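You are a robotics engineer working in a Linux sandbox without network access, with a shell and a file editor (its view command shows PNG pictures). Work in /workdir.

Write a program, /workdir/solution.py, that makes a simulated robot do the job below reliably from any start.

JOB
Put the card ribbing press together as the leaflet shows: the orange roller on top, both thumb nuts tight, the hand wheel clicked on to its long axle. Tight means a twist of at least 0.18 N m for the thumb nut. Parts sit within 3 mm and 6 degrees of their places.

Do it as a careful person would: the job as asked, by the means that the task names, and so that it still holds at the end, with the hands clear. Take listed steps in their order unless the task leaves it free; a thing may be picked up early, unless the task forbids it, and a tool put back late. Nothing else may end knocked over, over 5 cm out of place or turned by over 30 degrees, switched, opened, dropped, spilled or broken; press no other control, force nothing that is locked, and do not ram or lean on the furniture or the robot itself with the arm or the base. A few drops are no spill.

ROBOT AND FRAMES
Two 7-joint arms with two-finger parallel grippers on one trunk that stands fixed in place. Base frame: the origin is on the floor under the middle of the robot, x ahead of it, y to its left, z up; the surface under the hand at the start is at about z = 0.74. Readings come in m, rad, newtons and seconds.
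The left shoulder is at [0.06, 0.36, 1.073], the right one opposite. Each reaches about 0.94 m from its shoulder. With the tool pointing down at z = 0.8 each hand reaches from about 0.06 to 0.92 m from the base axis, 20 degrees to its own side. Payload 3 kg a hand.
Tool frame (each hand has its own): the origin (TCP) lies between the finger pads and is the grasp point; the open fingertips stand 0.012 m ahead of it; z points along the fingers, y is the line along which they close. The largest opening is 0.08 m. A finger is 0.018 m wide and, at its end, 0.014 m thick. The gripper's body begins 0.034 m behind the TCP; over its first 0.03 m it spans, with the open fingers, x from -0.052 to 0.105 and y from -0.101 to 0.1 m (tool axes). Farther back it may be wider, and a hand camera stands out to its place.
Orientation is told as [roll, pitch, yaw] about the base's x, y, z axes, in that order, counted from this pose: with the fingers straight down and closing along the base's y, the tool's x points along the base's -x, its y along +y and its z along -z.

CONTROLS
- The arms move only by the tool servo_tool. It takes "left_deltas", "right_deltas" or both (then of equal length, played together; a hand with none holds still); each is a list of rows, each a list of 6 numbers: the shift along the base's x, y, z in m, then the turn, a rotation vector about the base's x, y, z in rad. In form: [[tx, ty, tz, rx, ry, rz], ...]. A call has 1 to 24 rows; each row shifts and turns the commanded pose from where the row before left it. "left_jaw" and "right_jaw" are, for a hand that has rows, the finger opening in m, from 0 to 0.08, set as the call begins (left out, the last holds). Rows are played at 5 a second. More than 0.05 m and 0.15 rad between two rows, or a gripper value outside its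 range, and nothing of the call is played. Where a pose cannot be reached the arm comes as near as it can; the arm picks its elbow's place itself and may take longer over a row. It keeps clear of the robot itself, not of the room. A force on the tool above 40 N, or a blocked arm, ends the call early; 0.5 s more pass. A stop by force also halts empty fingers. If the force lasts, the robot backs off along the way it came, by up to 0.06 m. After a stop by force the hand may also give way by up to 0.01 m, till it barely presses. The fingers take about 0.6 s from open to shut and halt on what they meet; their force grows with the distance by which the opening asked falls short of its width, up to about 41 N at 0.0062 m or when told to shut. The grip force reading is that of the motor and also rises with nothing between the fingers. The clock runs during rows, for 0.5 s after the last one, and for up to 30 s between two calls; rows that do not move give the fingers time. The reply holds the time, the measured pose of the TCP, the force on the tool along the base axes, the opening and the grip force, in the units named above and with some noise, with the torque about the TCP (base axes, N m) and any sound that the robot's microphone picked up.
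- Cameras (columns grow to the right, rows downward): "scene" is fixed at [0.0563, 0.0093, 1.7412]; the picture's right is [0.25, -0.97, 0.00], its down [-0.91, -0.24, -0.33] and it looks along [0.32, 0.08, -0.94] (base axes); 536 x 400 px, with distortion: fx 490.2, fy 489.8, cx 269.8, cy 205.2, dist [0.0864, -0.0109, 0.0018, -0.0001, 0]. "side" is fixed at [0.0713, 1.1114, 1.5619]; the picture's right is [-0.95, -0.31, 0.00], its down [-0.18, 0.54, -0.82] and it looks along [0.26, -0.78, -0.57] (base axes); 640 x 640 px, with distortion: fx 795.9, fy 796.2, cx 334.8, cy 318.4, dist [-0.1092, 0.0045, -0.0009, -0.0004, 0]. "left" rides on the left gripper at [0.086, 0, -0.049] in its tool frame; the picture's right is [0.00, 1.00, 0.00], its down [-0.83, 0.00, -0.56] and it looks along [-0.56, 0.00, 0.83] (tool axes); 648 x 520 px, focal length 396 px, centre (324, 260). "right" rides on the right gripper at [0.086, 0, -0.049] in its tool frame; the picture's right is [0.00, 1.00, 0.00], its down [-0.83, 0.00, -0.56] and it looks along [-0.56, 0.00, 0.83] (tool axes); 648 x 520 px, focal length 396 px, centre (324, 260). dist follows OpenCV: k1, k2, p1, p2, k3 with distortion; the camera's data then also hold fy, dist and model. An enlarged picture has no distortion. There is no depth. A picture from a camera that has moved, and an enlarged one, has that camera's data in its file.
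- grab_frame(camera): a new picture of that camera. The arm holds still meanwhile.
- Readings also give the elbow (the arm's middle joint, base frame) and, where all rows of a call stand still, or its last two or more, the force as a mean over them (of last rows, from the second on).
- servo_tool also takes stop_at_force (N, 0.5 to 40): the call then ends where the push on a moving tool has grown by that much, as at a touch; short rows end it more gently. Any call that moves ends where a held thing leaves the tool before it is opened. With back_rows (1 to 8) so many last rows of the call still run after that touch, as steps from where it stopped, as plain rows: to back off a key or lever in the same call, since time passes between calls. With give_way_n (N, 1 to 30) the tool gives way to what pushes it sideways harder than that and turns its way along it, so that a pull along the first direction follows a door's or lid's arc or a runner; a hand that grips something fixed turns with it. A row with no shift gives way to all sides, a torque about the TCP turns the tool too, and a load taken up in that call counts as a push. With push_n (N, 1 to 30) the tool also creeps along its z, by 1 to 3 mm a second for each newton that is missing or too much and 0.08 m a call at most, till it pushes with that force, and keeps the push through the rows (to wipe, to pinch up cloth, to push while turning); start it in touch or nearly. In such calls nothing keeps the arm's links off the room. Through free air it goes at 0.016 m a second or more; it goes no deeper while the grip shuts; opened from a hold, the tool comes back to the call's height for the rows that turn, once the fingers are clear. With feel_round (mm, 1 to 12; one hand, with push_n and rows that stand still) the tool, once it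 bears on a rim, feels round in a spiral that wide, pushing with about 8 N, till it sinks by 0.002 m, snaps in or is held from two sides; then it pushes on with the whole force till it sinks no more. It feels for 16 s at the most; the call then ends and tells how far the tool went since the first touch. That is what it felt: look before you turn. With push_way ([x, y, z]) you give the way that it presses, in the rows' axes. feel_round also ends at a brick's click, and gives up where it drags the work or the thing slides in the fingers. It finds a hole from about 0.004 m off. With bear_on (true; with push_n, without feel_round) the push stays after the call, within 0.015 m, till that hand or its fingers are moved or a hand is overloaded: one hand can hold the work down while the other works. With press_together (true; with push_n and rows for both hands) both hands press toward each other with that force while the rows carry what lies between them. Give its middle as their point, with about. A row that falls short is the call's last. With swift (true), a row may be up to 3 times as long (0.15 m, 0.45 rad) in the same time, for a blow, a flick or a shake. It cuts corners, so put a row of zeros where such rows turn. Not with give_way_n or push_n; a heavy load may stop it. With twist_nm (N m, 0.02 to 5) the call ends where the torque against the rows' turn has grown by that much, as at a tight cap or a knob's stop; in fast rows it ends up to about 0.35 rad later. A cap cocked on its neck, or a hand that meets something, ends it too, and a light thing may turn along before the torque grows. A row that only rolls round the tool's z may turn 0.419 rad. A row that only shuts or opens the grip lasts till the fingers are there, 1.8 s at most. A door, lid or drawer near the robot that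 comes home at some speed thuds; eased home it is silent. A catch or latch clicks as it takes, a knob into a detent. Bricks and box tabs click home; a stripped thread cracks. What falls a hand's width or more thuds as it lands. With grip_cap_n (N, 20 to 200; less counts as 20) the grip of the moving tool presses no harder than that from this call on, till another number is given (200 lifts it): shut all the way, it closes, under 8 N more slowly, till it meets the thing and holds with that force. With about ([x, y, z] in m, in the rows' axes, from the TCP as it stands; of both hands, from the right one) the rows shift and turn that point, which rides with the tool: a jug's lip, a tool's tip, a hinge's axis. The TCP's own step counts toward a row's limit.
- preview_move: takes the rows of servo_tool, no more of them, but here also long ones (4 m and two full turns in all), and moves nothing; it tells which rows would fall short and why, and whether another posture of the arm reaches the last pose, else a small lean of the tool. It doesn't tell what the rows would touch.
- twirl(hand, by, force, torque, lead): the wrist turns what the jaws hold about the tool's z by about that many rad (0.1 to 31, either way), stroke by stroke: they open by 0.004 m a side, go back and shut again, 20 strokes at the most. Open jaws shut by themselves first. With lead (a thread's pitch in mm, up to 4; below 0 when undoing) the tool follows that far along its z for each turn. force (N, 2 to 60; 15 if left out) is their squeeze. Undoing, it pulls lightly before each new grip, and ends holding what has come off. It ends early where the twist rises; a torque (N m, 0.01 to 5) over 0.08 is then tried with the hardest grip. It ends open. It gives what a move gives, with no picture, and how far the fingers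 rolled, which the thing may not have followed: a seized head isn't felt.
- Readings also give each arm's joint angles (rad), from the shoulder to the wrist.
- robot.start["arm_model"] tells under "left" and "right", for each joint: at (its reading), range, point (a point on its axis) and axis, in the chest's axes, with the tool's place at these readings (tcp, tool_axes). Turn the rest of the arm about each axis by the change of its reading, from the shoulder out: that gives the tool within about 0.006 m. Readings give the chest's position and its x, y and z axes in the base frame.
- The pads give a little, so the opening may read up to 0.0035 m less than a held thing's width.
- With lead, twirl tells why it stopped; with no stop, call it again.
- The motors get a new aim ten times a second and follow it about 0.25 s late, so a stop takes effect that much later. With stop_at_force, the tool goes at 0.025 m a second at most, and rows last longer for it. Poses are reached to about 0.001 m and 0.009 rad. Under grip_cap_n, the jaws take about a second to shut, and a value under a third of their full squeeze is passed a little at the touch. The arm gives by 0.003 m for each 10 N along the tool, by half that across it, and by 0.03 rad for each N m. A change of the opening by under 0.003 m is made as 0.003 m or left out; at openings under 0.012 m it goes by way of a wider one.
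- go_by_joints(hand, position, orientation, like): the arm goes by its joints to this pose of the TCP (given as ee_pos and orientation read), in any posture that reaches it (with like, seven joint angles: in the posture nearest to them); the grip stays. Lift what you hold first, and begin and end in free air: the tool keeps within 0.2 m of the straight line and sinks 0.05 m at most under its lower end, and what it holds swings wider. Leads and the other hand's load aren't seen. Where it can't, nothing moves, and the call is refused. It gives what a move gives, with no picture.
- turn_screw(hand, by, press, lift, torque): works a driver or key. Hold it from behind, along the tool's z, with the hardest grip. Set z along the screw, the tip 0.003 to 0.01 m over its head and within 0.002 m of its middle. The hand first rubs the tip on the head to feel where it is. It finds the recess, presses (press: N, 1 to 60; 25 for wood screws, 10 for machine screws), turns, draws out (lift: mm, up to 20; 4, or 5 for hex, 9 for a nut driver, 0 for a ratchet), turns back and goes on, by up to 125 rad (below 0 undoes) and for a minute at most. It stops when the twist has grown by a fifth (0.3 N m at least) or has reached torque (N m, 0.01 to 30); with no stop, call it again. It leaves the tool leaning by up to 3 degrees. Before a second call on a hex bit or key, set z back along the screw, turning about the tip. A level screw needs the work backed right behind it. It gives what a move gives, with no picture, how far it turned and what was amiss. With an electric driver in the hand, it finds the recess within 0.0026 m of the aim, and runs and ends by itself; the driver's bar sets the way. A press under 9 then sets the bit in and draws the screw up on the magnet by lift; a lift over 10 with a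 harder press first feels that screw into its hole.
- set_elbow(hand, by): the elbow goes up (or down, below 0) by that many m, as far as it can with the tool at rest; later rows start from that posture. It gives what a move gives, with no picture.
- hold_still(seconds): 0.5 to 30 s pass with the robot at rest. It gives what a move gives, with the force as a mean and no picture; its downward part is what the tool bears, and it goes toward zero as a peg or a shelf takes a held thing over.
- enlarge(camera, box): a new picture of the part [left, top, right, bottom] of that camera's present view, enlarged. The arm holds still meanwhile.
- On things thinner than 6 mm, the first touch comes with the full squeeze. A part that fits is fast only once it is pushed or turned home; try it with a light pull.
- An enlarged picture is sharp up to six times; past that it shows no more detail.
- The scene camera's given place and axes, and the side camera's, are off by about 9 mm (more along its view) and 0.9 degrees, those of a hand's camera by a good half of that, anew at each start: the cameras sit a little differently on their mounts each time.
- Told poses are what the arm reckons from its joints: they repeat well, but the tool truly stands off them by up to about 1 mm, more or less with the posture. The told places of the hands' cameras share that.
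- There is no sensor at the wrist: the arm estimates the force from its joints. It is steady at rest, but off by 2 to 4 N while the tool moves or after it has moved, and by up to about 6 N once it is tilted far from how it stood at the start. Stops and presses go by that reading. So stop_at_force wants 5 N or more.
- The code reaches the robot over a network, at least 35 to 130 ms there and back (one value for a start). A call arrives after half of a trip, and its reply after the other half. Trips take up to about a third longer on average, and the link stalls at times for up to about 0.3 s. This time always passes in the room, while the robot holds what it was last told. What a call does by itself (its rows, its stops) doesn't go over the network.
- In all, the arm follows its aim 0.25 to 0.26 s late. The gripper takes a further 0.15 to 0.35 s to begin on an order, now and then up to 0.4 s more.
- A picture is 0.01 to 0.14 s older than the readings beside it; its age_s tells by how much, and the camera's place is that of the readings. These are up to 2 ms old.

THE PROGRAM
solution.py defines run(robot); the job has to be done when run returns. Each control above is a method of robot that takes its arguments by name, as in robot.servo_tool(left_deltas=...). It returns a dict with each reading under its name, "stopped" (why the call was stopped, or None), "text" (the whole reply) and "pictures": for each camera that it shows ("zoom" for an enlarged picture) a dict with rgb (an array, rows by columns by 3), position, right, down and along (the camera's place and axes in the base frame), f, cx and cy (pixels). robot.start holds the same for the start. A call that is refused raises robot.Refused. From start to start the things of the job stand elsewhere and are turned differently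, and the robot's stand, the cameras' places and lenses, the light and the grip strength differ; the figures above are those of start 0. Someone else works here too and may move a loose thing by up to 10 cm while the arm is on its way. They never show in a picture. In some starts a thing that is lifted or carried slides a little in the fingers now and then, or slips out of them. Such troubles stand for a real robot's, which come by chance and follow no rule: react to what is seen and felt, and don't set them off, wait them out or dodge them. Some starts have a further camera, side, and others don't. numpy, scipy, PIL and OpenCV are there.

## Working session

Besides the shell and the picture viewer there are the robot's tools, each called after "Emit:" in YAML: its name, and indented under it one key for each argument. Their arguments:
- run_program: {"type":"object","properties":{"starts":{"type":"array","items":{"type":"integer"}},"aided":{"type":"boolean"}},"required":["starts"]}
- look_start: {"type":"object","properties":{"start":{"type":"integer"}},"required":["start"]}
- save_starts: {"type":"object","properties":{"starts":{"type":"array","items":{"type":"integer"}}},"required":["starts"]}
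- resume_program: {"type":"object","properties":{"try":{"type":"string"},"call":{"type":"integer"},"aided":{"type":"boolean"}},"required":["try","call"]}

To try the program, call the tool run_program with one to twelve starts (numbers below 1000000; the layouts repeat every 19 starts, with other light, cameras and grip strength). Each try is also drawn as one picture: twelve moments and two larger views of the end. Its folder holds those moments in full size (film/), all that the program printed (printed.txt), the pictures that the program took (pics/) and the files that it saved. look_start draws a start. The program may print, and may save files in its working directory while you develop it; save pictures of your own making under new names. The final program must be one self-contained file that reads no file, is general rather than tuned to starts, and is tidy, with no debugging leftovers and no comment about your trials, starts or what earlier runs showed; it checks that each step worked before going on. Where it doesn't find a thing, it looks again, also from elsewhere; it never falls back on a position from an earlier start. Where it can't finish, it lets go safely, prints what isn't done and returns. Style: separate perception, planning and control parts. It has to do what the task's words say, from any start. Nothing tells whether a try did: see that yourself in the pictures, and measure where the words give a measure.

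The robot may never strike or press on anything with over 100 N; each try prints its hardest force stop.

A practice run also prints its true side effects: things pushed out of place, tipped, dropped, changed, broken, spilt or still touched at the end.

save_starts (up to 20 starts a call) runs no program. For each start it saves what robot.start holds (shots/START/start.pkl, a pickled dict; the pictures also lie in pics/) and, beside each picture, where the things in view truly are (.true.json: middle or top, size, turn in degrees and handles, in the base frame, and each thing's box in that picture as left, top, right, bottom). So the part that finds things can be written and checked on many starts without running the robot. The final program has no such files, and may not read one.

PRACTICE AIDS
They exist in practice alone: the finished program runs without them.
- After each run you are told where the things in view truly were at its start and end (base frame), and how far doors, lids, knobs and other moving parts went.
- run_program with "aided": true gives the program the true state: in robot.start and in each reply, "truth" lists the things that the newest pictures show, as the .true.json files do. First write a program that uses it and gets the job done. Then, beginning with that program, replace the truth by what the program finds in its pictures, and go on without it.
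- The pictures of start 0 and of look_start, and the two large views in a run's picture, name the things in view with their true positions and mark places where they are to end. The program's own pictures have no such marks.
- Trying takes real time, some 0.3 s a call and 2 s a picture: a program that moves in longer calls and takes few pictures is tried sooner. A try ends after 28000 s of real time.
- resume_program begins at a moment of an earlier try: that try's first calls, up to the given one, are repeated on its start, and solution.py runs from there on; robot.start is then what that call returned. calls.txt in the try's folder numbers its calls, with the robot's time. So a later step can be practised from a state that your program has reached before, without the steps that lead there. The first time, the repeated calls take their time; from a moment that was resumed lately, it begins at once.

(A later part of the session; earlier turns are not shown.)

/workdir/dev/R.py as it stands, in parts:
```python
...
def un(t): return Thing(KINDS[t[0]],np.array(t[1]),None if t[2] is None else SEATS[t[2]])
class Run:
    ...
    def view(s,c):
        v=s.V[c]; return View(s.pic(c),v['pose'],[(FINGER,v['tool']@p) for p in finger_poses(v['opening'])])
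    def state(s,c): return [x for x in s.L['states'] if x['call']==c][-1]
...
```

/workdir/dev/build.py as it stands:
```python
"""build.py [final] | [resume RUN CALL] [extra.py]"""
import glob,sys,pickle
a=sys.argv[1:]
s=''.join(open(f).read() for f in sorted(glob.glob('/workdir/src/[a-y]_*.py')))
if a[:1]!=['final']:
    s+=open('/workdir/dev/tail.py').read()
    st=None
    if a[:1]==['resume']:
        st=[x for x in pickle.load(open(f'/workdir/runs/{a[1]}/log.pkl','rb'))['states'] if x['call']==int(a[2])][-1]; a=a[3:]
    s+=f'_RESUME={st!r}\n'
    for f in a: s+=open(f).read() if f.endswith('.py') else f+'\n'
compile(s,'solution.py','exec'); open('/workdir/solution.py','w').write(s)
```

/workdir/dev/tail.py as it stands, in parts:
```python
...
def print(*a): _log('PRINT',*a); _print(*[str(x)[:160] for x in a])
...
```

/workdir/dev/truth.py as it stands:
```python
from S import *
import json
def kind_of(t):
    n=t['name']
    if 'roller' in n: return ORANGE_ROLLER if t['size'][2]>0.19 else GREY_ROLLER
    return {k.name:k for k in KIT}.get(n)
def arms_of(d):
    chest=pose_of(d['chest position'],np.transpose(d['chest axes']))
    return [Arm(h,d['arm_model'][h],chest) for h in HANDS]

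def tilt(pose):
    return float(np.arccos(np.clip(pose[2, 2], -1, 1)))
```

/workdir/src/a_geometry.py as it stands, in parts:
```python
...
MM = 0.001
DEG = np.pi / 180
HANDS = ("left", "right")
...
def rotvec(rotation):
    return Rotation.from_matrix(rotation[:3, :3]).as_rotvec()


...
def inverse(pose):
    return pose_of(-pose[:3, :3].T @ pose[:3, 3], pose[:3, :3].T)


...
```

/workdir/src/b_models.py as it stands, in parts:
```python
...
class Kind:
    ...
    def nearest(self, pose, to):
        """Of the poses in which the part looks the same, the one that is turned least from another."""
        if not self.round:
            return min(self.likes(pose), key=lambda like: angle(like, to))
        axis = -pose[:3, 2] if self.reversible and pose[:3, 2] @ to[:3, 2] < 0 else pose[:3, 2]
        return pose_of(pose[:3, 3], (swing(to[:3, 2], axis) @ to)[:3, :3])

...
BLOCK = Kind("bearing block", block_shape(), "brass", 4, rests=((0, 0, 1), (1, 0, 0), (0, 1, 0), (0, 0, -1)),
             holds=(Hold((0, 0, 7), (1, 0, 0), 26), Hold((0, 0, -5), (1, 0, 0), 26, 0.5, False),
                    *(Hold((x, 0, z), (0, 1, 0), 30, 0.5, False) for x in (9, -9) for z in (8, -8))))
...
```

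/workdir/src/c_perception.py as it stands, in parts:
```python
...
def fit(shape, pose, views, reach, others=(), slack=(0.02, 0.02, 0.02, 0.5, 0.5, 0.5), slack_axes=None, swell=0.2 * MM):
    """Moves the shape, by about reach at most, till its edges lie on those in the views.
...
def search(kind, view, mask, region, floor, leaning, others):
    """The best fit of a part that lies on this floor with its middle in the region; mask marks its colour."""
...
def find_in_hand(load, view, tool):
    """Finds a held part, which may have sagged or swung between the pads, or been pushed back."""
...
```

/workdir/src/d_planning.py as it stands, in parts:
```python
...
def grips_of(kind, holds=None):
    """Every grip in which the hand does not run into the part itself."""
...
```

```bash
cd /workdir && sed -n 290,540p src/f_job.py
```

```text
                self.put_down(self.hand_over(hand, transfer))
            else:
                self.put_down(hand, transfer.target)
        raise Setback(f"the {seats[0].kind.name} could not be turned the right way up")

    # ---------- Building parts in

    def approach(self, hand, transfer, aside=0.0):
        """A function that gives the tool's pose for a gap between the part and the place where it is let go.

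        aside moves that place the way in which the part could have swung unseen between the pads.
        """
        seat = transfer.seat
        place = seat.kind.nearest(raised(seat.pose, transfer.slide), inverse(self.scene.frame.pose) @ transfer.target)
        place = shift(*aside * np.cross(seat.way_out, (place @ transfer.grip.tool)[:3, 1])) @ place
        return lambda gap: self.scene.frame.pose @ shift(*gap * seat.way_out) @ place @ inverse(hand.load.pose)

    def line_up(self, hand, tool_at, gap):
        """Brings the part to this gap from its place, by sight."""
        peek = plan_peek(hand.arm, self.scene, tool_at(gap + 0.045), hand.mount, hand.carried)
        self.travel(hand, peek)
        views = [self.sight_load(hand)]
        if not self.sight_frame(views):
            raise Setback("the frame is not where it was")
        if distance(peek, tool_at(gap + 0.045)) > 0.03:
            self.travel(hand, tool_at(gap + 0.03))
        hand.move(tool_at(gap))
        views.append(self.sight_load(hand))
        if not self.sight_frame(views):
            raise Setback("the frame is not where it was")
        if not has_room(self.scene, tool_at(1.5 * MM), hand.grip.opening):
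            raise Setback(f"the {hand.load.kind.name} has slid too far in the fingers")

    def lower_in(self, hand, transfer, short=2.5 * MM):
        """Lowers the part into the frame, to no more than short above the place where it is let go."""
        entry = transfer.seat.depth - transfer.slide
        for aside in AIMS:
            tool_at = self.approach(hand, transfer, aside)
            self.line_up(hand, tool_at, entry + 8 * MM)
            if hand.feel(tool_at(entry + 3 * MM), tool_at(-0.5 * MM)) < short:
                return
            hand.move(tool_at(entry + 0.02), pace=0.2)
        raise Setback(f"the {hand.load.kind.name} does not go in")

    def build_in(self, seats):
        hand, transfer = self.bring(seats)
        self.lower_in(hand, transfer)
        self.confirm(hand, self.let_go(hand, transfer.slide), transfer.seat)

    def build_in_orange_roller(self, seats):
        """Its long axle goes to the end of the frame where the wheel can best be pushed on."""
        self.build_in([seats[wheel_end(self.arms, self.scene)]])

    def screw_on(self, seats):
        """Runs a nut down its stud till it is tight."""
        nut, seat = next(self.scene.arrivals(seats, 1), (None, None))
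        if nut:
            hand, _ = self.reach(lambda: plan_transfer(self.arms, self.scene, [nut], [seat]))
        else:
            hand, nut, seat = self.start_nut(seats)
        self.tighten(hand, nut, seat)
        self.confirm(hand, nut, seat)

    def start_nut(self, seats):
        """Sets a nut on a stud, and starts it on the thread with a turn about its own axis."""
        hand, transfer = self.bring(seats)
        self.lower_in(hand, transfer, short=8 * MM)
        hand.roll(-np.clip(hand.roll_left - 0.4, 0.1, 2.6), hand.load.pose)
        return hand, self.let_go(hand), transfer.seat

    def tighten(self, hand, nut, seat):
        """Turns the nut down, a few strokes between looks, till it lies on the plate and bears a twist twice over."""
        place, thread_left = self.scene.frame.pose @ seat.pose, seat.depth
        nut.pose = raised(place, nut.pose[2, 3] - place[2, 3])
        for _ in range(12):
            upright = shift(*nut.position[:2], max(nut.position[2], place[2, 3]))
            hand.move(NUT.nearest(upright, hand.pose @ inverse(NUT_GRIP)) @ NUT_GRIP)
            resisted = hand.twirl(STROKES, TIGHT)
            thread_left -= STROKES * STROKE / (2 * np.pi) * NUT_PITCH * MM
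            hand.set_jaw(hand.grip.opening)
            found = find_on_stud(place, hand.pose, hand.view())
            if found.match < FAIR_MATCH:
                raise Setback("the thumb nut has come off its stud")
            nut.pose, gap = found.pose, found.pose[2, 3] - place[2, 3]
            if (resisted or thread_left < 0) and hand.twist(TIGHT):
                if gap > 2 * MM:  # cross-threaded
                    self.link("twirl", hand=hand.name, by=-STROKE, lead=-NUT_PITCH, force=40)
                    hand.set_jaw(hand.grip.opening)
                elif hand.twist(FIRM) or hand.twist(TIGHT):
                    return
        raise Setback("the thumb nut does not get tight")

    def brace(self, helper, seat, hand, tool):
        """Holds the press by its top plate, clear of the other hand's pose."""
        scene = self.scene
        plan = plan_brace(helper.arm, scene, seat, hand.arm, tool)
        if not np.isfinite(plan.cost):
            raise Setback("there is no way to hold the press")
        hold = inverse(scene.frame.pose) @ plan.source @ plan.grip.tool
        self.travel(helper, raised(scene.frame.pose @ hold, 0.06), jaw=plan.grip.opening)
        self.sight_frame([helper.view()])
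        if helper.feel(raised(scene.frame.pose @ hold, 0.03), scene.frame.pose @ hold) > 3 * MM:
            raise Setback("the hand met something on its way to the top plate")
        helper.set_jaw(0)
        if not helper.has(plan.grip):
            raise Setback("the fingers missed the top plate")

    def click_on(self, hand, tool_at, depth):
        """Slides the wheel over the axle, pushes harder step by step and eases off. Tells whether it clicked."""
        def clicked():
            return max(self.link.heard.rfind("snap"), self.link.heard.rfind("click")) > self.link.heard.rfind("pop")

        self.link.heard = ""
        gap = hand.feel(tool_at(depth + 4 * MM), tool_at(-4 * MM)) - 4 * MM
        if gap > depth - 6 * MM:
            return False
        step, steps = np.r_[(tool_at(0) - tool_at(PUSH_STEP))[:3, 3], 0, 0, 0], 0
        while not clicked() and steps < 9 and np.linalg.norm(hand.read("wrist_force")) < WHEEL_PUSH:
            if hand.play([step.tolist(), STILL]):
                return clicked()
            steps += 1
        hand.play([(-step).tolist()] * (steps - clicked() * round(gap / PUSH_STEP)))
        return clicked()

    def push_on(self, seats):
        """One hand holds the press while the other pushes the wheel on till it clicks."""
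        scene = self.scene
        seat = next(seat for seat, roller in zip(seats, ORANGE_ROLLER_SEATS) if scene.occupant(roller))
        hand, transfer = self.bring([seat], bracing_costs(self.arms, scene, seat))
        helper, tool_at = self.other(hand), self.approach(hand, transfer)
        self.line_up(hand, tool_at, seat.depth + 0.02)
        self.brace(helper, seat, hand, tool_at(0))
        for aside in AIMS:
            tool_at = self.approach(hand, transfer, aside)
            self.line_up(hand, tool_at, seat.depth + 8 * MM)
            if self.click_on(hand, tool_at, seat.depth):
                break
            hand.move(tool_at(seat.depth + 0.02), pace=0.2)
        else:
            raise Setback("the hand wheel does not click on")
        self.wheel_clicked = True
        hand.move(tool_at(0), pace=0.1)  # draws the roller back to the middle of its play
        self.sight_frame([self.sight_load(hand)])
        hand.move(shift(*np.clip((tool_at(0) - hand.pose)[:3, 3], -1.5 * MM, 1.5 * MM)) @ hand.pose, pace=0.1)
        wheel = self.let_go(hand)
        self.withdraw(helper)
        self.park(helper)
        self.confirm(hand, wheel, seat)

    # ---------- The whole job

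    def make_room(self, seats):
        """Moves away the loose parts that filling the seats would shut in."""
        for part in parts_shut_in(self.arms, self.scene, seats):
            def planner():
                return plan_setting_aside(self.arms, self.scene, part)

            if np.isfinite(planner().cost):
                hand, transfer = self.take(planner)
                self.put_down(hand, transfer.target)

    def withdraw(self, hand):
        """Opens a hand that carries nothing, and lifts it clear."""
        if hand.pose[2, 3] < TABLE_HEIGHT + 0.14:
            if hand.read("grasp_force") > 5:
                hand.set_jaw(hand.opening + 2 * FINGER_ROOM)
            hand.rise(0.06)

    def free_hands(self):
        """Gets both hands empty and clear of the work."""
        for hand in sorted(self.hands.values(), key=lambda hand: hand.load is not None):
            if hand.load and self.wheel_clicked:
                self.let_go(hand)
            if hand.load:
                self.park(self.other(hand))
                hand.set_jaw(0)
            if hand.load and hand.opening > MM:
                self.put_down(hand)
            else:
                hand.load = None
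                self.withdraw(hand)
            if self.scene and hand.wound_up:
                self.park(hand)

    def persist(self, action, recovery):
        """Does the action, and after each setback frees the hands, recovers and tries again."""
        for attempt in range(ATTEMPTS):
            try:
                if attempt:
                    self.free_hands()
                    recovery()
                return action()
            except Setback as setback:
                print(f"Setback: {setback}")
                if attempt == ATTEMPTS - 1:
                    raise

    def next_step(self):
        """The free seats of the leaflet's first step that is not done, and the way to fill one."""
        for seats, count, action in ((LOWER_BLOCK_SEATS, 2, self.build_in), (GREY_ROLLER_SEATS, 1, self.build_in),
                                     (PLATFORM_SEATS, 2, self.build_in), (UPPER_BLOCK_SEATS, 2, self.build_in),
                                     (ORANGE_ROLLER_SEATS, 1, self.build_in_orange_roller),
                                     (PLATE_SEATS, 1, self.build_in), (NUT_SEATS, 2, self.screw_on),
                                     (WHEEL_SEATS, 1, self.push_on)):
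            free = [seat for seat in seats if not self.scene.occupant(seat)]
            if len(seats) - len(free) < count:
                return free, action
        return [], None

    def fit_next_part(self):
        seats, action = self.next_step()
        if seats:
            self.make_room(seats)
            action(seats)

    def look_again(self):
        """Surveys the table after a setback. A part may have come to sit in its seat all the same."""
        self.survey()
        for part, seat in self.scene.arrivals(self.next_step()[0], 0):
            if part.kind not in (NUT, WHEEL) or self.wheel_clicked:
                self.scene.note_seated(part, seat)

    def assemble(self):
        if self.scene is None:
            self.persist(self.first_look, self.free_hands)
            self.persist(self.survey, self.free_hands)
            self.scene.note_cradles()
        for _ in range(2 * sum(kind.count for kind in KIT)):
            self.persist(self.fit_next_part, self.look_again)

    def stand_clear(self):
        self.free_hands()
        for hand in self.hands.values() if self.scene else ():
            self.park(hand)

    def left_to_do(self):
        built_in = [part.kind for part in self.scene.built_in] if self.scene else []
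        return [kind.name for kind in KIT if kind is not FRAME and built_in.count(kind) < kind.count]


def run(robot):
    fitter = Fitter(robot)
    with contextlib.suppress(Setback):
        fitter.assemble()
    with contextlib.suppress(Setback):
        fitter.persist(fitter.stand_clear, fitter.free_hands)
    left = fitter.left_to_do()
    print(f"Not finished. Still to be fitted: {', '.join(left)}" if left else "The press is assembled.")
```

```bash
cd /workdir && cat src/e_control.py && cat dev/t_169.py dev/R.py dev/g.sh dev/s.sh && cat dev/tail.py
```

```text
# ======================================================================================
# Control: one hand
# ======================================================================================

STILL = [0.0] * 6
TOUCH = 8  # newtons
STROKE = 180 * DEG  # how far a nut is turned in one grip
WRIST_MARGIN = 70 * DEG  # nearer to the end of the wrist's roll, the tool may stray


class Setback(Exception):
    """A step went wrong in a way that a fresh look and another attempt may put right."""


class FellShort(Setback):
    """The arm could not get to where it was sent."""


class ShutIn(Setback):
    """A part lies where the fingers cannot get round it."""


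class Link:
    """The robot's controls and its newest readings."""

    def __init__(self, robot):
        self.robot = robot
        self.reading = robot.start
        self.heard = ""  # the sounds that the microphone has picked up

    def __call__(self, control, **arguments):
        try:
            reply = getattr(self.robot, control)(**arguments)
        except self.robot.Refused as refusal:
            raise Setback(f"{control} was refused: {refusal}") from refusal
        if "left_ee_pos" in reply:
            self.reading = reply
        self.heard += reply.get("heard") or ""
        return reply


def rows_along(path, pace):
    """Rows for servo_tool that follow the poses, starting and ending gently. Full pace is 1."""
    efforts = [max(distance(a, b) / 0.045, angle(a, b) / 0.14, 1e-6) / pace for a, b in zip(path, path[1:])]
    marks = np.r_[0, np.cumsum(efforts)]
    count = int(marks[-1]) + 2
    strides = np.minimum(np.minimum(np.arange(count), np.arange(count)[::-1]) + 1, 2)
    places = np.interp(np.r_[0, np.cumsum(strides)] / strides.sum() * marks[-1], marks, np.arange(len(path)))
    legs = np.minimum(places.astype(int), len(path) - 2)
    poses = [blend(path[leg], path[leg + 1], place - leg) for leg, place in zip(legs, places)]
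    return [np.r_[b[:3, 3] - a[:3, 3], rotvec(b @ inverse(a))].tolist() for a, b in zip(poses, poses[1:])]


class Hand:
    def __init__(self, link, arm):
        self.link, self.arm, self.name = link, arm, arm.name
        self.side = np.sign(arm.points[0, 1])
        self.mount = NOMINAL_MOUNT
        self.load = None  # the part that it holds, with its pose in the tool's axes
        self.grip = None

    def read(self, name):
        return np.array(self.link.reading[f"{self.name}_{name}"])

    @property
    def pose(self):
        return pose_of(self.read("ee_pos"),
                       Rotation.from_euler("xyz", self.read("orientation")).as_matrix()) @ POINTING_DOWN

    @property
    def opening(self):
        return float(self.read("opening"))

    @property
    def wound_up(self):
        """Whether the elbow or the wrist has rolled far out of the easy posture."""
        return np.any(np.abs(self.read("joint angles")[[2, 4]]) > (0.5, 1))

    @property
    def roll_left(self):
        """How far the wrist can still roll the way that tightens a nut."""
        return max(self.arm.roll_sense * (end[6] - self.read("joint angles")[6])
                   for end in (self.arm.low, self.arm.high))

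    @property
    def points(self):
        """Points on the hand and on what it holds."""
        points = hand_points(round(self.opening, 2))
        return points if self.load is None else np.vstack([points, apply(self.load.pose, self.load.kind.cloud)])

    @property
    def carried(self):
        """The bodies that ride before the camera, in the tool's axes."""
        return [(FINGER, pose) for pose in finger_poses(self.opening)] + ([self.load.body] if self.load else [])

    @property
    def present_grip(self):
        return Grip(self.grip.hold, inverse(self.load.pose))

    def play(self, rows, jaw=None, **options):
        """Plays rows and tells why they were stopped, if they were."""
        if jaw is not None:
            options[f"{self.name}_jaw"] = float(min(jaw, WIDEST_OPENING))
        for start in range(0, len(rows), 24):
            stopped = self.link("servo_tool", **{f"{self.name}_deltas": rows[start:start + 24]}, **options)["stopped"]
            if stopped:
                return stopped
        return None

    def move(self, *path, pace=0.5, jaw=None):
        """Moves through free air and comes to rest."""
        stopped = self.play(rows_along([self.pose, *path], pace) + [STILL], jaw)
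        if stopped:
            raise Setback(stopped.split(";")[0])
        if distance(self.pose, path[-1]) > 6 * MM or angle(self.pose, path[-1]) > 3 * DEG:
            self.play(rows_along([self.pose, path[-1]], 0.3) + [STILL])
        if distance(self.pose, path[-1]) > 6 * MM:
            self.arm.shunned.append(path[-1])
            raise FellShort(f"the {self.name} hand fell short")

    def rise(self, by, pace=0.3):
        """Goes straight up, as far as the arm allows."""
        with contextlib.suppress(FellShort):
            self.move(raised(self.pose, by), pace=pace)

    def unwind(self, goal):
        """Goes to a pose in free air by the joints, into the arm's easy posture."""
        self.link("go_by_joints", hand=self.name, position=goal[:3, 3].tolist(),
                  orientation=Rotation.from_matrix((goal @ POINTING_DOWN)[:3, :3]).as_euler("xyz").tolist(),
                  like=self.arm.solve(goal[None])[0][0].tolist())

    def feel(self, *path, force=TOUCH, pace=0.11):
        """Moves slowly till the end or a touch, and tells how far from the end it stopped."""
        self.play(rows_along([self.pose, *path], pace), stop_at_force=force)
        return distance(self.pose, path[-1])

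    def set_jaw(self, opening):
        self.play([STILL], jaw=opening)

    def roll(self, by, about=np.eye(4)):
        """Turns the tool round the z of these axes, which are given in its own."""
        self.move(*self.pose @ about @ nudges(0, 0, 0, 0, 0, np.linspace(0, by, 12)) @ inverse(about), pace=1.0)

    def wind_back(self, stroke):
        """Rolls the open hand back till the wrist has room for a stroke that tightens."""
        lacking = stroke + WRIST_MARGIN - self.roll_left
        if lacking > 0:
            self.roll(-lacking)

    def twirl(self, strokes, torque):
        """Screws on what is between the open fingers, and tells whether it resisted."""
        for _ in range(strokes):
            self.wind_back(STROKE)
            if self.link("twirl", hand=self.name, by=STROKE, lead=NUT_PITCH, torque=torque)["stopped"]:
                return True
        return False

    def twist(self, torque):
        """Slowly tightens what is between the open fingers, in the hardest grip. Tells whether it bore the torque."""
        self.wind_back(0)
        self.set_jaw(0)
        stopped = self.play([np.r_[0, 0, 0, 0.02 * self.pose[:3, 2]].tolist()] * 16, twist_nm=torque)
        self.set_jaw(self.grip.opening)
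        return "torque grew" in (stopped or "")

    def has(self, grip):
        """Whether the shut fingers stand as wide as this grip needs."""
        return -4.5 < self.opening / MM - grip.hold.width < 2

    def picture(self, box=None):
        if box is None:
            return self.link("grab_frame", camera=self.name)["pictures"][self.name]
        return self.link("enlarge", camera=self.name, box=[int(side) for side in box])["pictures"]["zoom"]

    def view(self, box=None):
        tool = self.pose
        return View(self.picture(box), tool @ self.mount, [(shape, tool @ pose) for shape, pose in self.carried[:2]])

    def view_of_pixels(self, pixels):
        """An enlarged view that holds these pixels of the plain one."""
        low, high = np.clip([pixels.min(axis=0), pixels.max(axis=0)], 0, PICTURE_SIZE)
        half = np.clip(np.max((high - low + 30) * 1.15 / PICTURE_SIZE), 1 / 6, 1) * PICTURE_SIZE / 2
        middle = np.clip((low + high) / 2, half, PICTURE_SIZE - half)
        return self.view(np.r_[middle - half, middle + half])

    def view_of(self, points):
        local = apply(inverse(self.pose @ self.mount), points)
        return self.view_of_pixels(FOCAL_LENGTH * local[:, :2] / np.maximum(local[:, 2:], 0.01) + PICTURE_SIZE / 2)
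from R import *
for name in ('040_start169','038_start150'):
  r=Run(name)
  for h in (0,1): print(name,HANDS[h],'mount',np.round(as_six(inverse(NOMINAL_MOUNT)@np.array(r.state(30)['hands'][h][0]))*[1e3,1e3,1e3,57,57,57],1))
  for c in sorted(r.V):
    st=r.state(c-1)['hands'][HANDS.index(r.V[c]['hand'])]; l=st[1] and un(st[1])
    if not l or l.kind is not BLOCK or c>330 or not np.allclose(l.pose,inverse(grips_of(BLOCK)[st[2]].tool)): continue
    tool=r.V[c]['tool']; v=r.view(c); p=tool@l.pose; out=[]
    for k in range(8):
        f=fit(BLOCK.shape,p,[v],2.5*MM,(),(0.002,0.0005,0.002,0.01,0.05,0.01),tool); p=f.pose
        q=inverse(tool)@p
        if k in(0,7): out.append(f"{f.match:.2f} {np.round((q-l.pose)[:3,3]*1000,1)} {np.round(rotvec(q@inverse(l.pose))/DEG,1)}")
    print(c,r.V[c]['hand'][0],*out)
from truth import *
SEATS=LOWER_BLOCK_SEATS+GREY_ROLLER_SEATS+PLATFORM_SEATS+UPPER_BLOCK_SEATS+ORANGE_ROLLER_SEATS+PLATE_SEATS+NUT_SEATS+WHEEL_SEATS
KINDS=list(KIT)+[BOARD,LEAFLET_SPACE,ROLLER_CRADLE,WHEEL_CRADLE]
def un(t): return Thing(KINDS[t[0]],np.array(t[1]),None if t[2] is None else SEATS[t[2]])
class Run:
    def __init__(s,name):
        s.name=name; s.L=pickle.load(open(f'/workdir/runs/{name}/log.pkl','rb')); s.V={v['call']:v for v in s.L['views']}
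        fs=[f for f in sorted(glob.glob(f'/workdir/runs/{name}/pics/*.png'),key=lambda f:int(os.path.basename(f).split('_')[0]))]
        cs=[i+1 for i,c in enumerate(s.L['calls']) if c[3]]; s.files=dict(zip(cs[::-1],fs[::-1]))
        s.arms=[Arm(h,s.L['model'][h],shift(z=1.073)) for h in HANDS]
    def pic(s,c): return dict(s.L['calls'][c-1][3][0],rgb=cv2.imread(s.files[c])[:,:,::-1].copy())
    def view(s,c):
        v=s.V[c]; return View(s.pic(c),v['pose'],[(FINGER,v['tool']@p) for p in finger_poses(v['opening'])])
    def state(s,c): return [x for x in s.L['states'] if x['call']==c][-1]
    def scene(s,c):
        b,fx,ps=s.state(c)['scene']; sc=Scene(np.array(b),np.array(fx[1][1])); sc.fixtures=[un(t) for t in fx]; sc.parts=[un(t) for t in ps]; return sc
    def load(s,c):
        l=s.state(c)['hands'][HANDS.index(s.V[c]['hand'])][1]; return l and un(l)
    def truth(s,c): return s.L['calls'][c-1][2].get('truth')
g(){ awk -F'[][ ]' -v a=$2 -v b=$3 '$2>=a && $2<=b' /workdir/runs/$1/dev.txt | grep -E "$4" | sed 's/ [0-9]*s\]/]/; s/PRINT //; s/Setback: //; s/plan_transfer/plan/' | cut -c1-120; }
#!/bin/bash
# s.sh GLOB : short digest of runs
for d in /workdir/runs/$1; do echo "== $(basename $d)"; grep -E "PRINT|heard|Error|DROP|STOPOVER|plan_transfer NONE|DRAG" $d/dev.txt | grep -v "assembled\|Setback: x$\|thud\|'snap'" | cut -c1-${2:-130} | head -${3:-14}; done


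# ---- dev tail
import pickle as _pk, sys as _sys, time as _tm, traceback as _tb, base64 as _b64
np.set_printoptions(suppress=True,linewidth=200,precision=2)
_L=dict(calls=[],views=[],states=[]); _txt=open('dev.txt','w'); _F=[None]
_SEATS=LOWER_BLOCK_SEATS+GREY_ROLLER_SEATS+PLATFORM_SEATS+UPPER_BLOCK_SEATS+ORANGE_ROLLER_SEATS+PLATE_SEATS+NUT_SEATS+WHEEL_SEATS
_KINDS=list(KIT)+[BOARD,LEAFLET_SPACE,ROLLER_CRADLE,WHEEL_CRADLE]
def tilt(pose):
    return float(np.arccos(np.clip(pose[2, 2], -1, 1)))


def _log(*a):
    t=_F[0].link.reading.get('time',0) if _F[0] else 0
    _txt.write(f'[{len(_L["calls"])} {t:.0f}s] '+' '.join(str(x) for x in a)+'\n'); _txt.flush()
_print=print
def print(*a): _log('PRINT',*a); _print(*[str(x)[:160] for x in a])
def _th(t): return (_KINDS.index(t.kind),t.pose.tolist(),_SEATS.index(t.seat) if t.seat else None)
def _un(t): return Thing(_KINDS[t[0]],np.array(t[1]),None if t[2] is None else _SEATS[t[2]])
def _state(f):
    s=f.scene
    return dict(call=len(_L['calls']),model=_L['model'],hands=[(h.mount.tolist(),h.load and _th(h.load),h.load and grips_of(h.load.kind).index(h.grip)) for h in f.hands.values()],
        scene=s and (s.board.tolist(),[_th(t) for t in s.fixtures],[_th(t) for t in s.parts]))
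def _restore(f,st):
    for h,(m,l,g) in zip(f.hands.values(),st['hands']):
        h.mount=np.array(m); h.load=l and _un(l); h.grip=l and grips_of(h.load.kind)[g]
    b,fx,ps=st['scene']; f.scene=Scene(np.array(b),np.array(fx[1][1])); f.scene.fixtures=[_un(t) for t in fx]; f.scene.parts=[_un(t) for t in ps]
_call=Link.__call__
def _call2(self,control,**a):
    _L['states'].append(_state(_F[0]))
    r=_call(self,control,**a)
    _L['calls'].append((control,a,{k:v for k,v in r.items() if k!='pictures'},[{k:v for k,v in p.items() if k!='rgb'} for p in (r.get('pictures') or {}).values()]))
    _x={k:v for k,v in r.items() if v!='' and not k.startswith(('left','right','chest','text','truth','pictures','time','stopped','stops so'))}
    if _x: _log('  extra',_x)
    if r.get('stopped'): _log('  stopped:',r['stopped'][:200])
    return r
Link.__call__=_call2
_view=Hand.view
def _view2(self,box=None):
    v=_view(self,box); v.call=len(_L['calls']); v.truth=_L['calls'][-1][2].get('truth')
    _L['views'].append(dict(call=v.call,hand=self.name,tool=self.pose,pose=v.pose,opening=self.opening)); return v
Hand.view=_view2
def _wrap(owner,name,show):
    f=getattr(owner,name) if not isinstance(owner,dict) else owner[name]
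    def g(*a,**k):
        t=_tm.process_time(); r=f(*a,**k)
        try: m=show(r,_sys._getframe(1).f_code.co_name,*a,**k)
        except Exception as e: m='logging Error '+repr(e)
        if m: _log(name,m,f'({_tm.process_time()-t:.0f}s)' if _tm.process_time()-t>3 else '')
        return r
    owner.__setitem__(name,g) if isinstance(owner,dict) else setattr(owner,name,g)
def _err(kind,pose,view):
    T=[t for t in getattr(view,'truth',None) or [] if t['name'].split()[-1]==kind.name.split()[-1]]
    if not T: return ''
    mid=apply(pose,(kind.shape.low+kind.shape.high)/2); t=min(T,key=lambda t:np.linalg.norm(mid-t['centre']))
    return f"err {np.round((mid-t['centre'])*1000,1)} t{tilt(pose)/DEG:.0f}/{t['tilt']}"
def _draw(view,shape,pose,others):
    if not hasattr(view,'call'): return
    if not hasattr(view,'drawn'): view.drawn=view.rgb[:,:,::-1].copy(); view.n=0
    col=[(0,0,255),(255,0,255),(0,255,0),(255,0,0)][view.n%4]; view.n+=1
    for p in view.project(apply(pose,shape.points[visible_edges(shape,pose,view,others)])): cv2.circle(view.drawn,(int(p[0]*16),int(p[1]*16)),14,col,-1,cv2.LINE_AA,4)
    cv2.imwrite(f'o{view.call:03d}.jpg',view.drawn[::-1,::-1])
def _fit_line(kind,r,pose,view,others=()):
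    _draw(view,kind.shape,r.pose,others)
    return f"{kind.name.split()[-1]} m={r.match:.2f} n={r.edges} d={distance(pose,r.pose)*1000:.1f}/{kind.turned(r.pose,pose)/DEG:.1f} {_err(kind,r.pose,view)}"
_G=globals()
_wrap(_G,'fit',lambda r,w,shape,pose,views,*a,**k:w=='reach_for' and _fit_line([x for x in KIT if x.shape is shape][0],r,pose,views[-1]))
_wrap(_G,'fit_mount',lambda r,*a:f'{r.match:.2f}'); _wrap(_G,'find_board',lambda r,*a:f'{r.match:.2f} {r.pose[:3,3]}')
_wrap(_G,'identify',lambda r,w,kinds,close,*a,**k:w=='find_parts' and (_draw(close,r[0].shape,r[1].pose,()),f"{r[0].name} m={r[1].match:.2f} at {np.round(r[1].pose[:3,3]*1000)} tilt {tilt(r[1].pose)/DEG:.0f} {_err(r[0],r[1].pose,close)}")[1])
_wrap(_G,'find_again',lambda r,w,p,v,s:_fit_line(p.kind,r,p.pose,v))
_wrap(_G,'find_in_hand',lambda r,w,p,v,t:_fit_line(p.kind,r,t@p.pose,v))
_wrap(_G,'find_frame',lambda r,w,s,v,reach:_fit_line(FRAME,r,s.frame.pose,v[-1],s.around(s.frame)))
_wrap(_G,'find_in_seat',lambda r,w,p,seat,v,s:_fit_line(p.kind,r,s.frame.pose@seat.pose,v,s.around(p)))
_wrap(_G,'find_on_stud',lambda r,w,p,t,v:_fit_line(NUT,r,p,v)+f' gap {(r.pose-p)[2,3]*1000:.1f}')
_showtr=lambda t,*a,**k:'NONE' if not np.isfinite(t.cost) else f"{t.part.kind.name} {t.cost:.1f} {t.arm.name} hold {np.round(t.grip.hold.point).astype(int)} gc {t.grip.cost:.1f} tilt {180-tilt(t.source@t.grip.tool)/DEG:.0f} "+('' if t.target is None else f"{180-tilt(t.target@t.grip.tool)/DEG:.0f} slide {t.slide*1000:.0f} {'' if t.seat else 'STOPOVER'}")
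_wrap(_G,'plan_transfer',_showtr); _wrap(_G,'plan_dragging',lambda t,*a:_showtr(t)+('' if t.target is None else f' DRAG {(t.target-t.source)[:2,3]*1000}')); _wrap(_G,'plan_handover',_showtr); _wrap(_G,'plan_brace',lambda t,w,*a,**k:w=='brace' and _showtr(t))
_wrap(Hand,'feel',lambda r,w,h,*p,**k:f"{w} short {r*1000:.1f} F {h.read('wrist_force')}")
_wrap(Hand,'twist',lambda r,w,h,t:f'{t} {r}'); _wrap(Hand,'twirl',lambda r,w,h,n,t:f"{r} j {h.read('joint angles')}")
_wrap(Hand,'set_jaw',lambda r,w,h,o:f"{h.name} {h.opening*1000:.1f} {h.read('grasp_force')}N" if o==0 else None)
_init=Fitter.__init__
def _init2(self,robot):
    if _RESUME: robot.start['arm_model']=_RESUME['model']
    _L['model']=robot.start['arm_model']; _init(self,robot); _F[0]=self
    if _RESUME: _restore(self,_RESUME)
Fitter.__init__=_init2
_run=run
def run(robot):
    if _RESUME and 'left_ee_pos' not in robot.start: robot.start.update(robot.hold_still(seconds=0.5))
    try: (_EXPERIMENT or _run)(robot)
    except Exception: _log(_tb.format_exc()); _print(_tb.format_exc()[-600:])
    finally: _log('END'); _pk.dump(_L,open('log.pkl','wb'))
_EXPERIMENT=None
```

```bash
cd /workdir && grep -n "mount\|Setback" runs/040_start169/dev.txt | head -30; cd dev; . g.sh; g 040_start169 135 200 . | cut -c1-170 | head -70
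```

```text
1:[7 7s] fit_mount 0.79 
2:[10 7s] fit_mount 0.87 
126:[173 307s] PRINT Setback: the bearing block does not go in
173:[229 394s] PRINT Setback: the bearing block does not go in
255:[339 613s] PRINT Setback: the bearing block does not go in
303:[394 693s] PRINT Setback: the bearing block does not go in
349:[448 774s] PRINT Setback: the bearing block does not go in
395:[502 858s] PRINT Setback: the bearing block does not go in
488:[642 1231s]   stopped: stopped in row 3 (left hand): the torque grew by the amount asked; the commanded pose is now the measured one
491:[645 1235s]   stopped: stopped in row 5 (left hand): the torque grew by the amount asked; the commanded pose is now the measured one
529:[714 1469s]   stopped: stopped in row 3 (left hand): the torque grew by the amount asked; the commanded pose is now the measured one
534:[720 1479s]   stopped: stopped in row 2 (left hand): the torque grew by the amount asked; the commanded pose is now the measured one
[137] find_in_hand block m=0.91 n=94 d=0.2/0.3  
[138] feel put_down short 1.1 F [ 0.8 -0.1  2. ] 
[140] plan bearing block 0.0 right hold [0 0 7] gc 0.0 tilt 0 0 slide 0  
[142] find_again block m=0.92 n=316 d=0.4/1.1  
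[144] fit block m=0.88 n=598 d=0.3/0.6  
[145] feel reach_for short 0.7 F [-0.3  0.3  0.9] 
[146] set_jaw right 25.9 43.4N 
[148] find_in_hand block m=0.91 n=194 d=1.0/4.0  
[151] find_in_hand block m=0.92 n=194 d=0.5/2.3  
[151] find_frame frame m=0.80 n=317 d=1.0/0.0  
[153] find_in_hand block m=0.92 n=195 d=0.4/1.7  
[153] find_frame frame m=0.79 n=516 d=0.4/0.1  
[154]   stopped: stopped in row 10 (right hand): the force on the tool changed by as much as was asked; the commanded po
[154] feel lower_in short 17.4 F [ 1.   0.6 -0.6] 
[157] find_in_hand block m=0.92 n=194 d=0.3/1.4  
[157] find_frame frame m=0.83 n=312 d=0.2/0.1  
[159] find_in_hand block m=0.92 n=195 d=0.3/1.4  
[159] find_frame frame m=0.81 n=518 d=0.2/0.0  
[160]   stopped: stopped in row 9 (right hand): the force on the tool changed by as much as was asked; the commanded pos
[160] feel lower_in short 14.8 F [ 0.1 -0.6 -5.4] 
[163] find_in_hand block m=0.93 n=194 d=0.3/1.0  
[163] find_frame frame m=0.78 n=306 d=0.3/0.0  
[165] find_in_hand block m=0.93 n=195 d=0.3/1.0  
[165] find_frame frame m=0.80 n=512 d=0.2/0.0  
[166]   stopped: stopped in row 5 (right hand): the force on the tool changed by as much as was asked; the commanded pos
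[166] feel lower_in short 36.9 F [-0.4  0.1 -1.7] 
[169] find_in_hand block m=0.91 n=194 d=0.3/1.1  
[169] find_frame frame m=0.80 n=323 d=0.3/0.1  
[171] find_in_hand block m=0.92 n=196 d=0.3/1.3  
[171] find_frame frame m=0.84 n=514 d=0.1/0.0  
[172]   stopped: stopped in row 8 (right hand): the force on the tool changed by as much as was asked; the commanded pos
[172] feel lower_in short 18.3 F [-3.9 -0.3 -1.3] 
[173] the bearing block does not go in
[174] set_jaw right 25.9 42.8N 
[176] find_in_hand block m=0.98 n=195 d=0.1/0.2  
[177] feel put_down short 3.0 F [-2.  -1.9  3. ] 
[183] find_frame frame m=0.60 n=603 d=1.0/0.0  
[183] find_frame frame m=0.65 n=765 d=0.8/0.0  
[184] identify top plate m=0.80 at [376.  71. 756.] tilt 1  
[185] identify hand wheel m=0.13 at [271. 384. 766.] tilt 91  
[186] identify hand wheel m=0.28 at [ 767. -209.  768.] tilt 66  
[187] identify hand wheel m=0.33 at [355. 662. 767.] tilt 130  
[188] identify hand wheel m=0.19 at [ 887. -216.  757.] tilt 157  
[189] identify bearing block m=0.85 at [404. 210. 763.] tilt 0  
[190] identify thumb nut m=0.89 at [584. 267. 756.] tilt 0  
[191] identify bearing block m=0.52 at [677. 288. 752.] tilt 89  
[192] identify orange roller m=0.46 at [ 420. -220.  765.] tilt 90  
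[193] identify hand wheel m=0.87 at [ 505. -280.  777.] tilt 89  
[194] identify thumb nut m=0.92 at [ 353. -221.  755.] tilt 4  
[195] identify bearing block m=0.79 at [676. 288. 753.] tilt 89  
[195] plan bearing block 0.0 right hold [0 0 7] gc 0.0 tilt 0 0 slide 0  
[198] find_again block m=0.83 n=316 d=1.3/0.9  
[200] fit block m=0.84 n=598 d=0.2/0.6  
```

```bash
cd /workdir && python dev/build.py >/dev/null; cd dev; cat > t_169b.py <<'E'
from R import *
r=Run('040_start169')
for c in (148,151,153,157,159,163,165,169,171,176):
    st=r.state(c-1)['hands'][HANDS.index(r.V[c]['hand'])]; l=un(st[1]); g=inverse(grips_of(BLOCK)[st[2]].tool)
    tool=r.V[c]['tool']; v=r.view(c)
    def s(f):
        q=BLOCK.nearest(inverse(tool)@f.pose,g); return f"{f.match:.2f} {np.round((q-g)[:3,3]*1000,1)} {np.round(rotvec(q@inverse(g))/DEG,1)}"
    f0=fit(BLOCK.shape,tool@g,[v],2.5*MM,(),(0.002,0.0005,0.002,0.01,0.05,0.01),tool)
    f1=fit(BLOCK.shape,tool@l.pose,[v],2.5*MM,(),(0.002,0.0005,0.002,0.01,0.05,0.01),tool)
    print(c,'grip:',s(f0),'| unmoved:',s(f1),'| chosen:',s(find_in_hand(l,v,tool)))
E
python t_169b.py; python o.py 040_start169 148 153 171 176
```

```text
148 grip: 0.87 [ 0.4  0.  -0.5] [-0.2 -1.3  0. ] | unmoved: 0.87 [ 0.4  0.  -0.5] [-0.2 -1.3  0. ] | chosen: 0.91 [ 0.  0. -1.] [-0.1 -4.   0. ]
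151 grip: 0.91 [ 0.3 -0.  -0.6] [-0.1 -1.7  0.1] | unmoved: 0.92 [ 0.3 -0.  -0.7] [-0.1 -2.   0.1] | chosen: 0.92 [ 0.4 -0.  -0.7] [-0.1 -1.8  0.1]
153 grip: 0.87 [ 0.3 -0.  -0.6] [-0.2 -1.7  0.1] | unmoved: 0.88 [ 0.4 -0.1 -0.7] [-0.2 -1.8  0.2] | chosen: 0.92 [ 0.2 -0.1 -1. ] [-0.2 -3.4  0.2]
157 grip: 0.91 [ 0.3 -0.  -0.6] [-0.1 -1.7  0.1] | unmoved: 0.92 [ 0.4 -0.1 -0.7] [-0.1 -2.1  0.2] | chosen: 0.92 [ 0.4 -0.1 -0.7] [-0.1 -2.1  0.2]
159 grip: 0.87 [ 0.3 -0.  -0.6] [-0.2 -1.6  0.1] | unmoved: 0.89 [ 0.4 -0.1 -0.7] [-0.2 -1.8  0.2] | chosen: 0.92 [ 0.2 -0.1 -1. ] [-0.2 -3.4  0.2]
163 grip: 0.92 [ 0.3 -0.  -0.7] [-0.1 -2.2  0.1] | unmoved: 0.93 [ 0.4 -0.1 -0.8] [-0.1 -2.4  0.2] | chosen: 0.93 [ 0.4 -0.1 -0.8] [-0.1 -2.4  0.2]
165 grip: 0.89 [ 0.4 -0.1 -0.7] [-0.1 -2.2  0.1] | unmoved: 0.91 [ 0.4 -0.1 -0.8] [-0.1 -2.4  0.3] | chosen: 0.93 [ 0.3 -0.1 -1. ] [-0.2 -3.4  0.3]
169 grip: 0.90 [ 0.3 -0.1 -0.6] [-0.  -1.8  0. ] | unmoved: 0.91 [ 0.4 -0.1 -0.8] [-0.1 -2.3  0.3] | chosen: 0.91 [ 0.4 -0.1 -0.8] [-0.1 -2.3  0.3]
171 grip: 0.88 [ 0.3 -0.  -0.7] [-0.2 -1.9  0. ] | unmoved: 0.90 [ 0.4 -0.1 -0.8] [-0.2 -2.2  0.3] | chosen: 0.92 [ 0.2 -0.1 -1.1] [-0.2 -3.6  0.3]
176 grip: 0.88 [ 0.5  0.  -0.5] [-0.1 -0.8  0. ] | unmoved: 0.98 [ 0.3 -0.  -1.1] [-0.2 -3.3  0.2] | chosen: 0.98 [ 0.3 -0.  -1.1] [-0.2 -3.3  0.2]
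```

View /workdir/view/m.png

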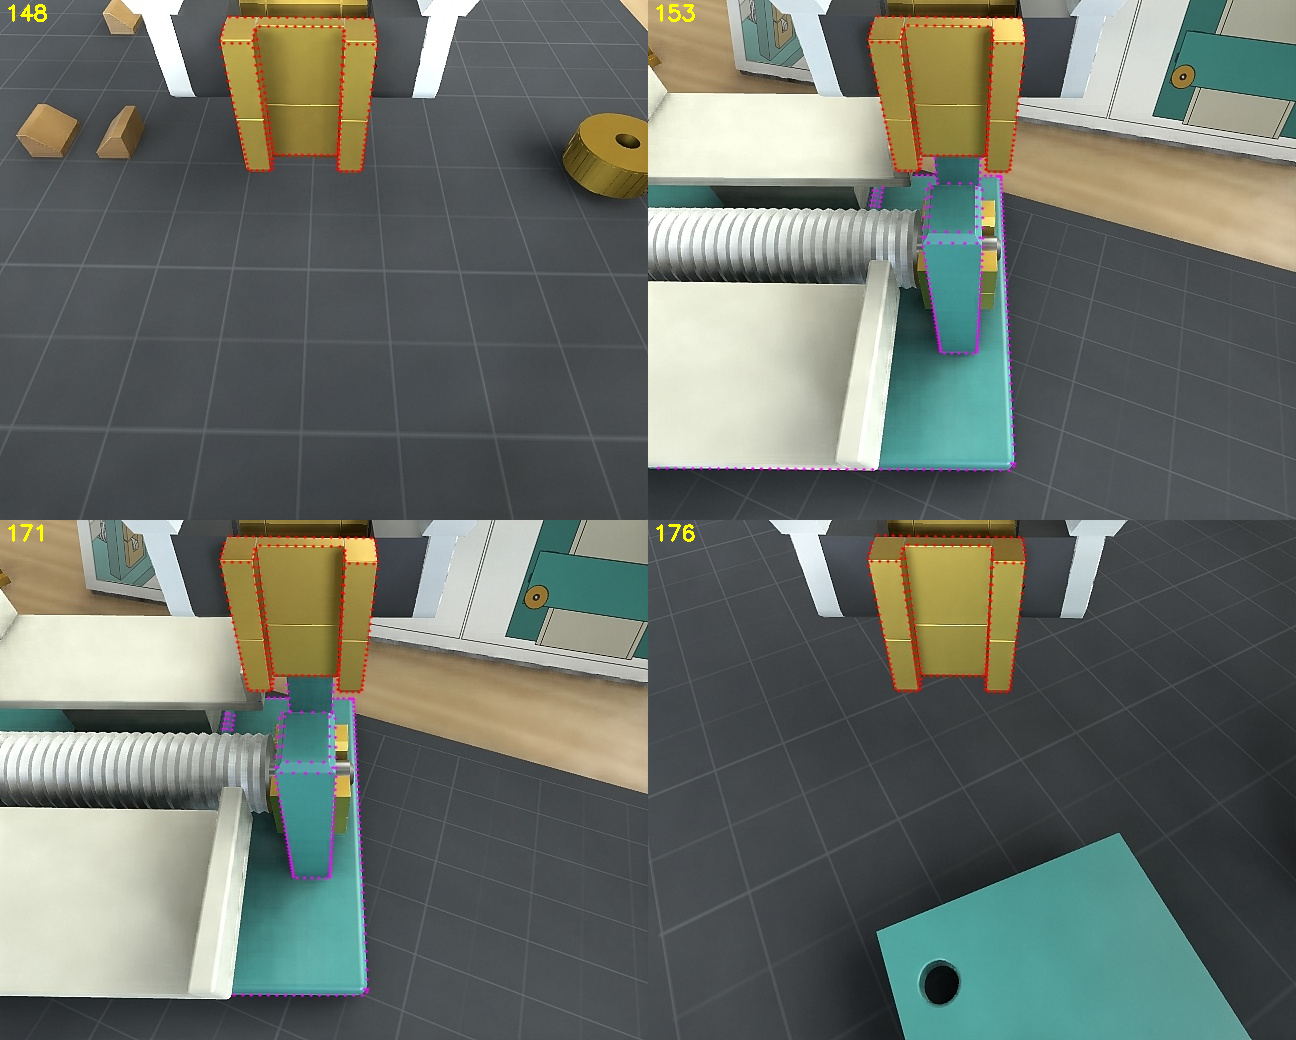

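```bash
cd /workdir; cd dev; cat > t_hist.py <<'E'
import glob,re,collections,numpy as np
D=collections.defaultdict(list)
for f in sorted(glob.glob('/workdir/runs/0[34]*_start*/dev.txt')):
    for l in open(f):
        m=re.search(r'find_in_hand (\w+) m=([\d.]+) n=\d+ d=([\d.]+)/([\d.]+)',l)
        if m: D[m[1]].append([float(x) for x in m.groups()[1:]])
db=[0,.3,.6,1,1.5,2,3,4,6,9,99]; ab=[0,.5,1,1.5,2,3,4,6,9,99]
for k,v in D.items():
    v=np.array(v); print(k,len(v),'rows mm',db,'cols deg',ab)
    print(np.histogram2d(v[:,1],v[:,2],[db,ab])[0].astype(int))
E
python t_hist.py
```

```text
block 1106 rows mm [0, 0.3, 0.6, 1, 1.5, 2, 3, 4, 6, 9, 99] cols deg [0, 0.5, 1, 1.5, 2, 3, 4, 6, 9, 99]
[[413  88  12   1   0   0   0   0   0]
 [164  74  42  13   2   1   1   1   0]
 [ 91  53  10   3  11   3   3   1   0]
 [ 30  26   5   5   1   4   1   3   0]
 [  8   9   3   2   1   2   0   0   0]
 [  5   3   1   0   0   0   0   0   0]
 [  3   0   1   0   0   0   0   1   0]
 [  0   2   2   0   0   0   0   0   0]
 [  0   0   0   0   0   0   0   0   0]
 [  0   0   0   0   0   0   0   0   1]]
roller 522 rows mm [0, 0.3, 0.6, 1, 1.5, 2, 3, 4, 6, 9, 99] cols deg [0, 0.5, 1, 1.5, 2, 3, 4, 6, 9, 99]
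[[192   3   0   0   0   1   0   0   0]
 [157  24   1   1   1   0   0   0   0]
 [ 69  23   1   0   2   2   0   0   0]
 [ 20   7   2   0   2   1   1   1   0]
 [  1   6   1   0   0   0   0   2   0]
 [  0   0   0   0   0   0   0   0   0]
 [  0   0   0   0   0   0   0   0   0]
 [  0   0   0   0   0   0   1   0   0]
 [  0   0   0   0   0   0   0   0   0]
 [  0   0   0   0   0   0   0   0   0]]
platform 485 rows mm [0, 0.3, 0.6, 1, 1.5, 2, 3, 4, 6, 9, 99] cols deg [0, 0.5, 1, 1.5, 2, 3, 4, 6, 9, 99]
[[88 22  3  1  1  0  0  0  0]
 [96 37  9  1  0  0  0  0  0]
 [73 46 12  3  0  0  0  0  0]
 [32 18  2  0  0  0  1  0  0]
 [ 6  4  0  0  0  1  0  0  0]
 [ 0  3  2  3  2  0  1  0  0]
 [ 1  0  0  1  0  3  1  0  0]
 [ 0  1  0  0  1  1  2  1  0]
 [ 1  0  0  1  0  0  0  0  2]
 [ 0  1  1  0  0  0  0  0  0]]
plate 248 rows mm [0, 0.3, 0.6, 1, 1.5, 2, 3, 4, 6, 9, 99] cols deg [0, 0.5, 1, 1.5, 2, 3, 4, 6, 9, 99]
[[140   3   0   0   0   0   0   0   0]
 [ 56   5   0   0   0   0   0   0   0]
 [ 28   2   0   0   0   0   0   0   0]
 [  4   0   0   0   0   0   0   0   0]
 [  0   0   0   1   0   0   0   0   0]
 [  1   0   0   0   1   2   0   0   0]
 [  1   0   0   0   0   0   0   0   0]
 [  0   0   0   0   0   0   0   0   0]
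 [  3   0   0   0   0   0   0   1   0]
 [  0   0   0   0   0   0   0   0   0]]
nut 482 rows mm [0, 0.3, 0.6, 1, 1.5, 2, 3, 4, 6, 9, 99] cols deg [0, 0.5, 1, 1.5, 2, 3, 4, 6, 9, 99]
[[240  14   2   0   0   0   0   0   0]
 [112  30   5   0   0   0   0   0   0]
 [ 46  11   3   1   0   1   0   0   0]
 [ 11   3   0   0   0   0   0   0   0]
 [  0   1   0   0   0   0   0   0   0]
 [  0   1   0   0   1   0   0   0   0]
 [  0   0   0   0   0   0   0   0   0]
 [  0   0   0   0   0   0   0   0   0]
 [  0   0   0   0   0   0   0   0   0]
 [  0   0   0   0   0   0   0   0   0]]
wheel 506 rows mm [0, 0.3, 0.6, 1, 1.5, 2, 3, 4, 6, 9, 99] cols deg [0, 0.5, 1, 1.5, 2, 3, 4, 6, 9, 99]
[[216  60  17   8  22  11   0   2   0]
 [ 40   7   3   8  10   9   4   5   0]
 [ 24   9   2   2   3   5   2   1   0]
 [ 15   9   2   0   3   0   1   1   0]
 [  2   2   0   0   0   0   0   1   0]
 [  0   0   0   0   0   0   0   0   0]
 [  0   0   0   0   0   0   0   0   0]
 [  0   0   0   0   0   0   0   0   0]
 [  0   0   0   0   0   0   0   0   0]
 [  0   0   0   0   0   0   0   0   0]]
```

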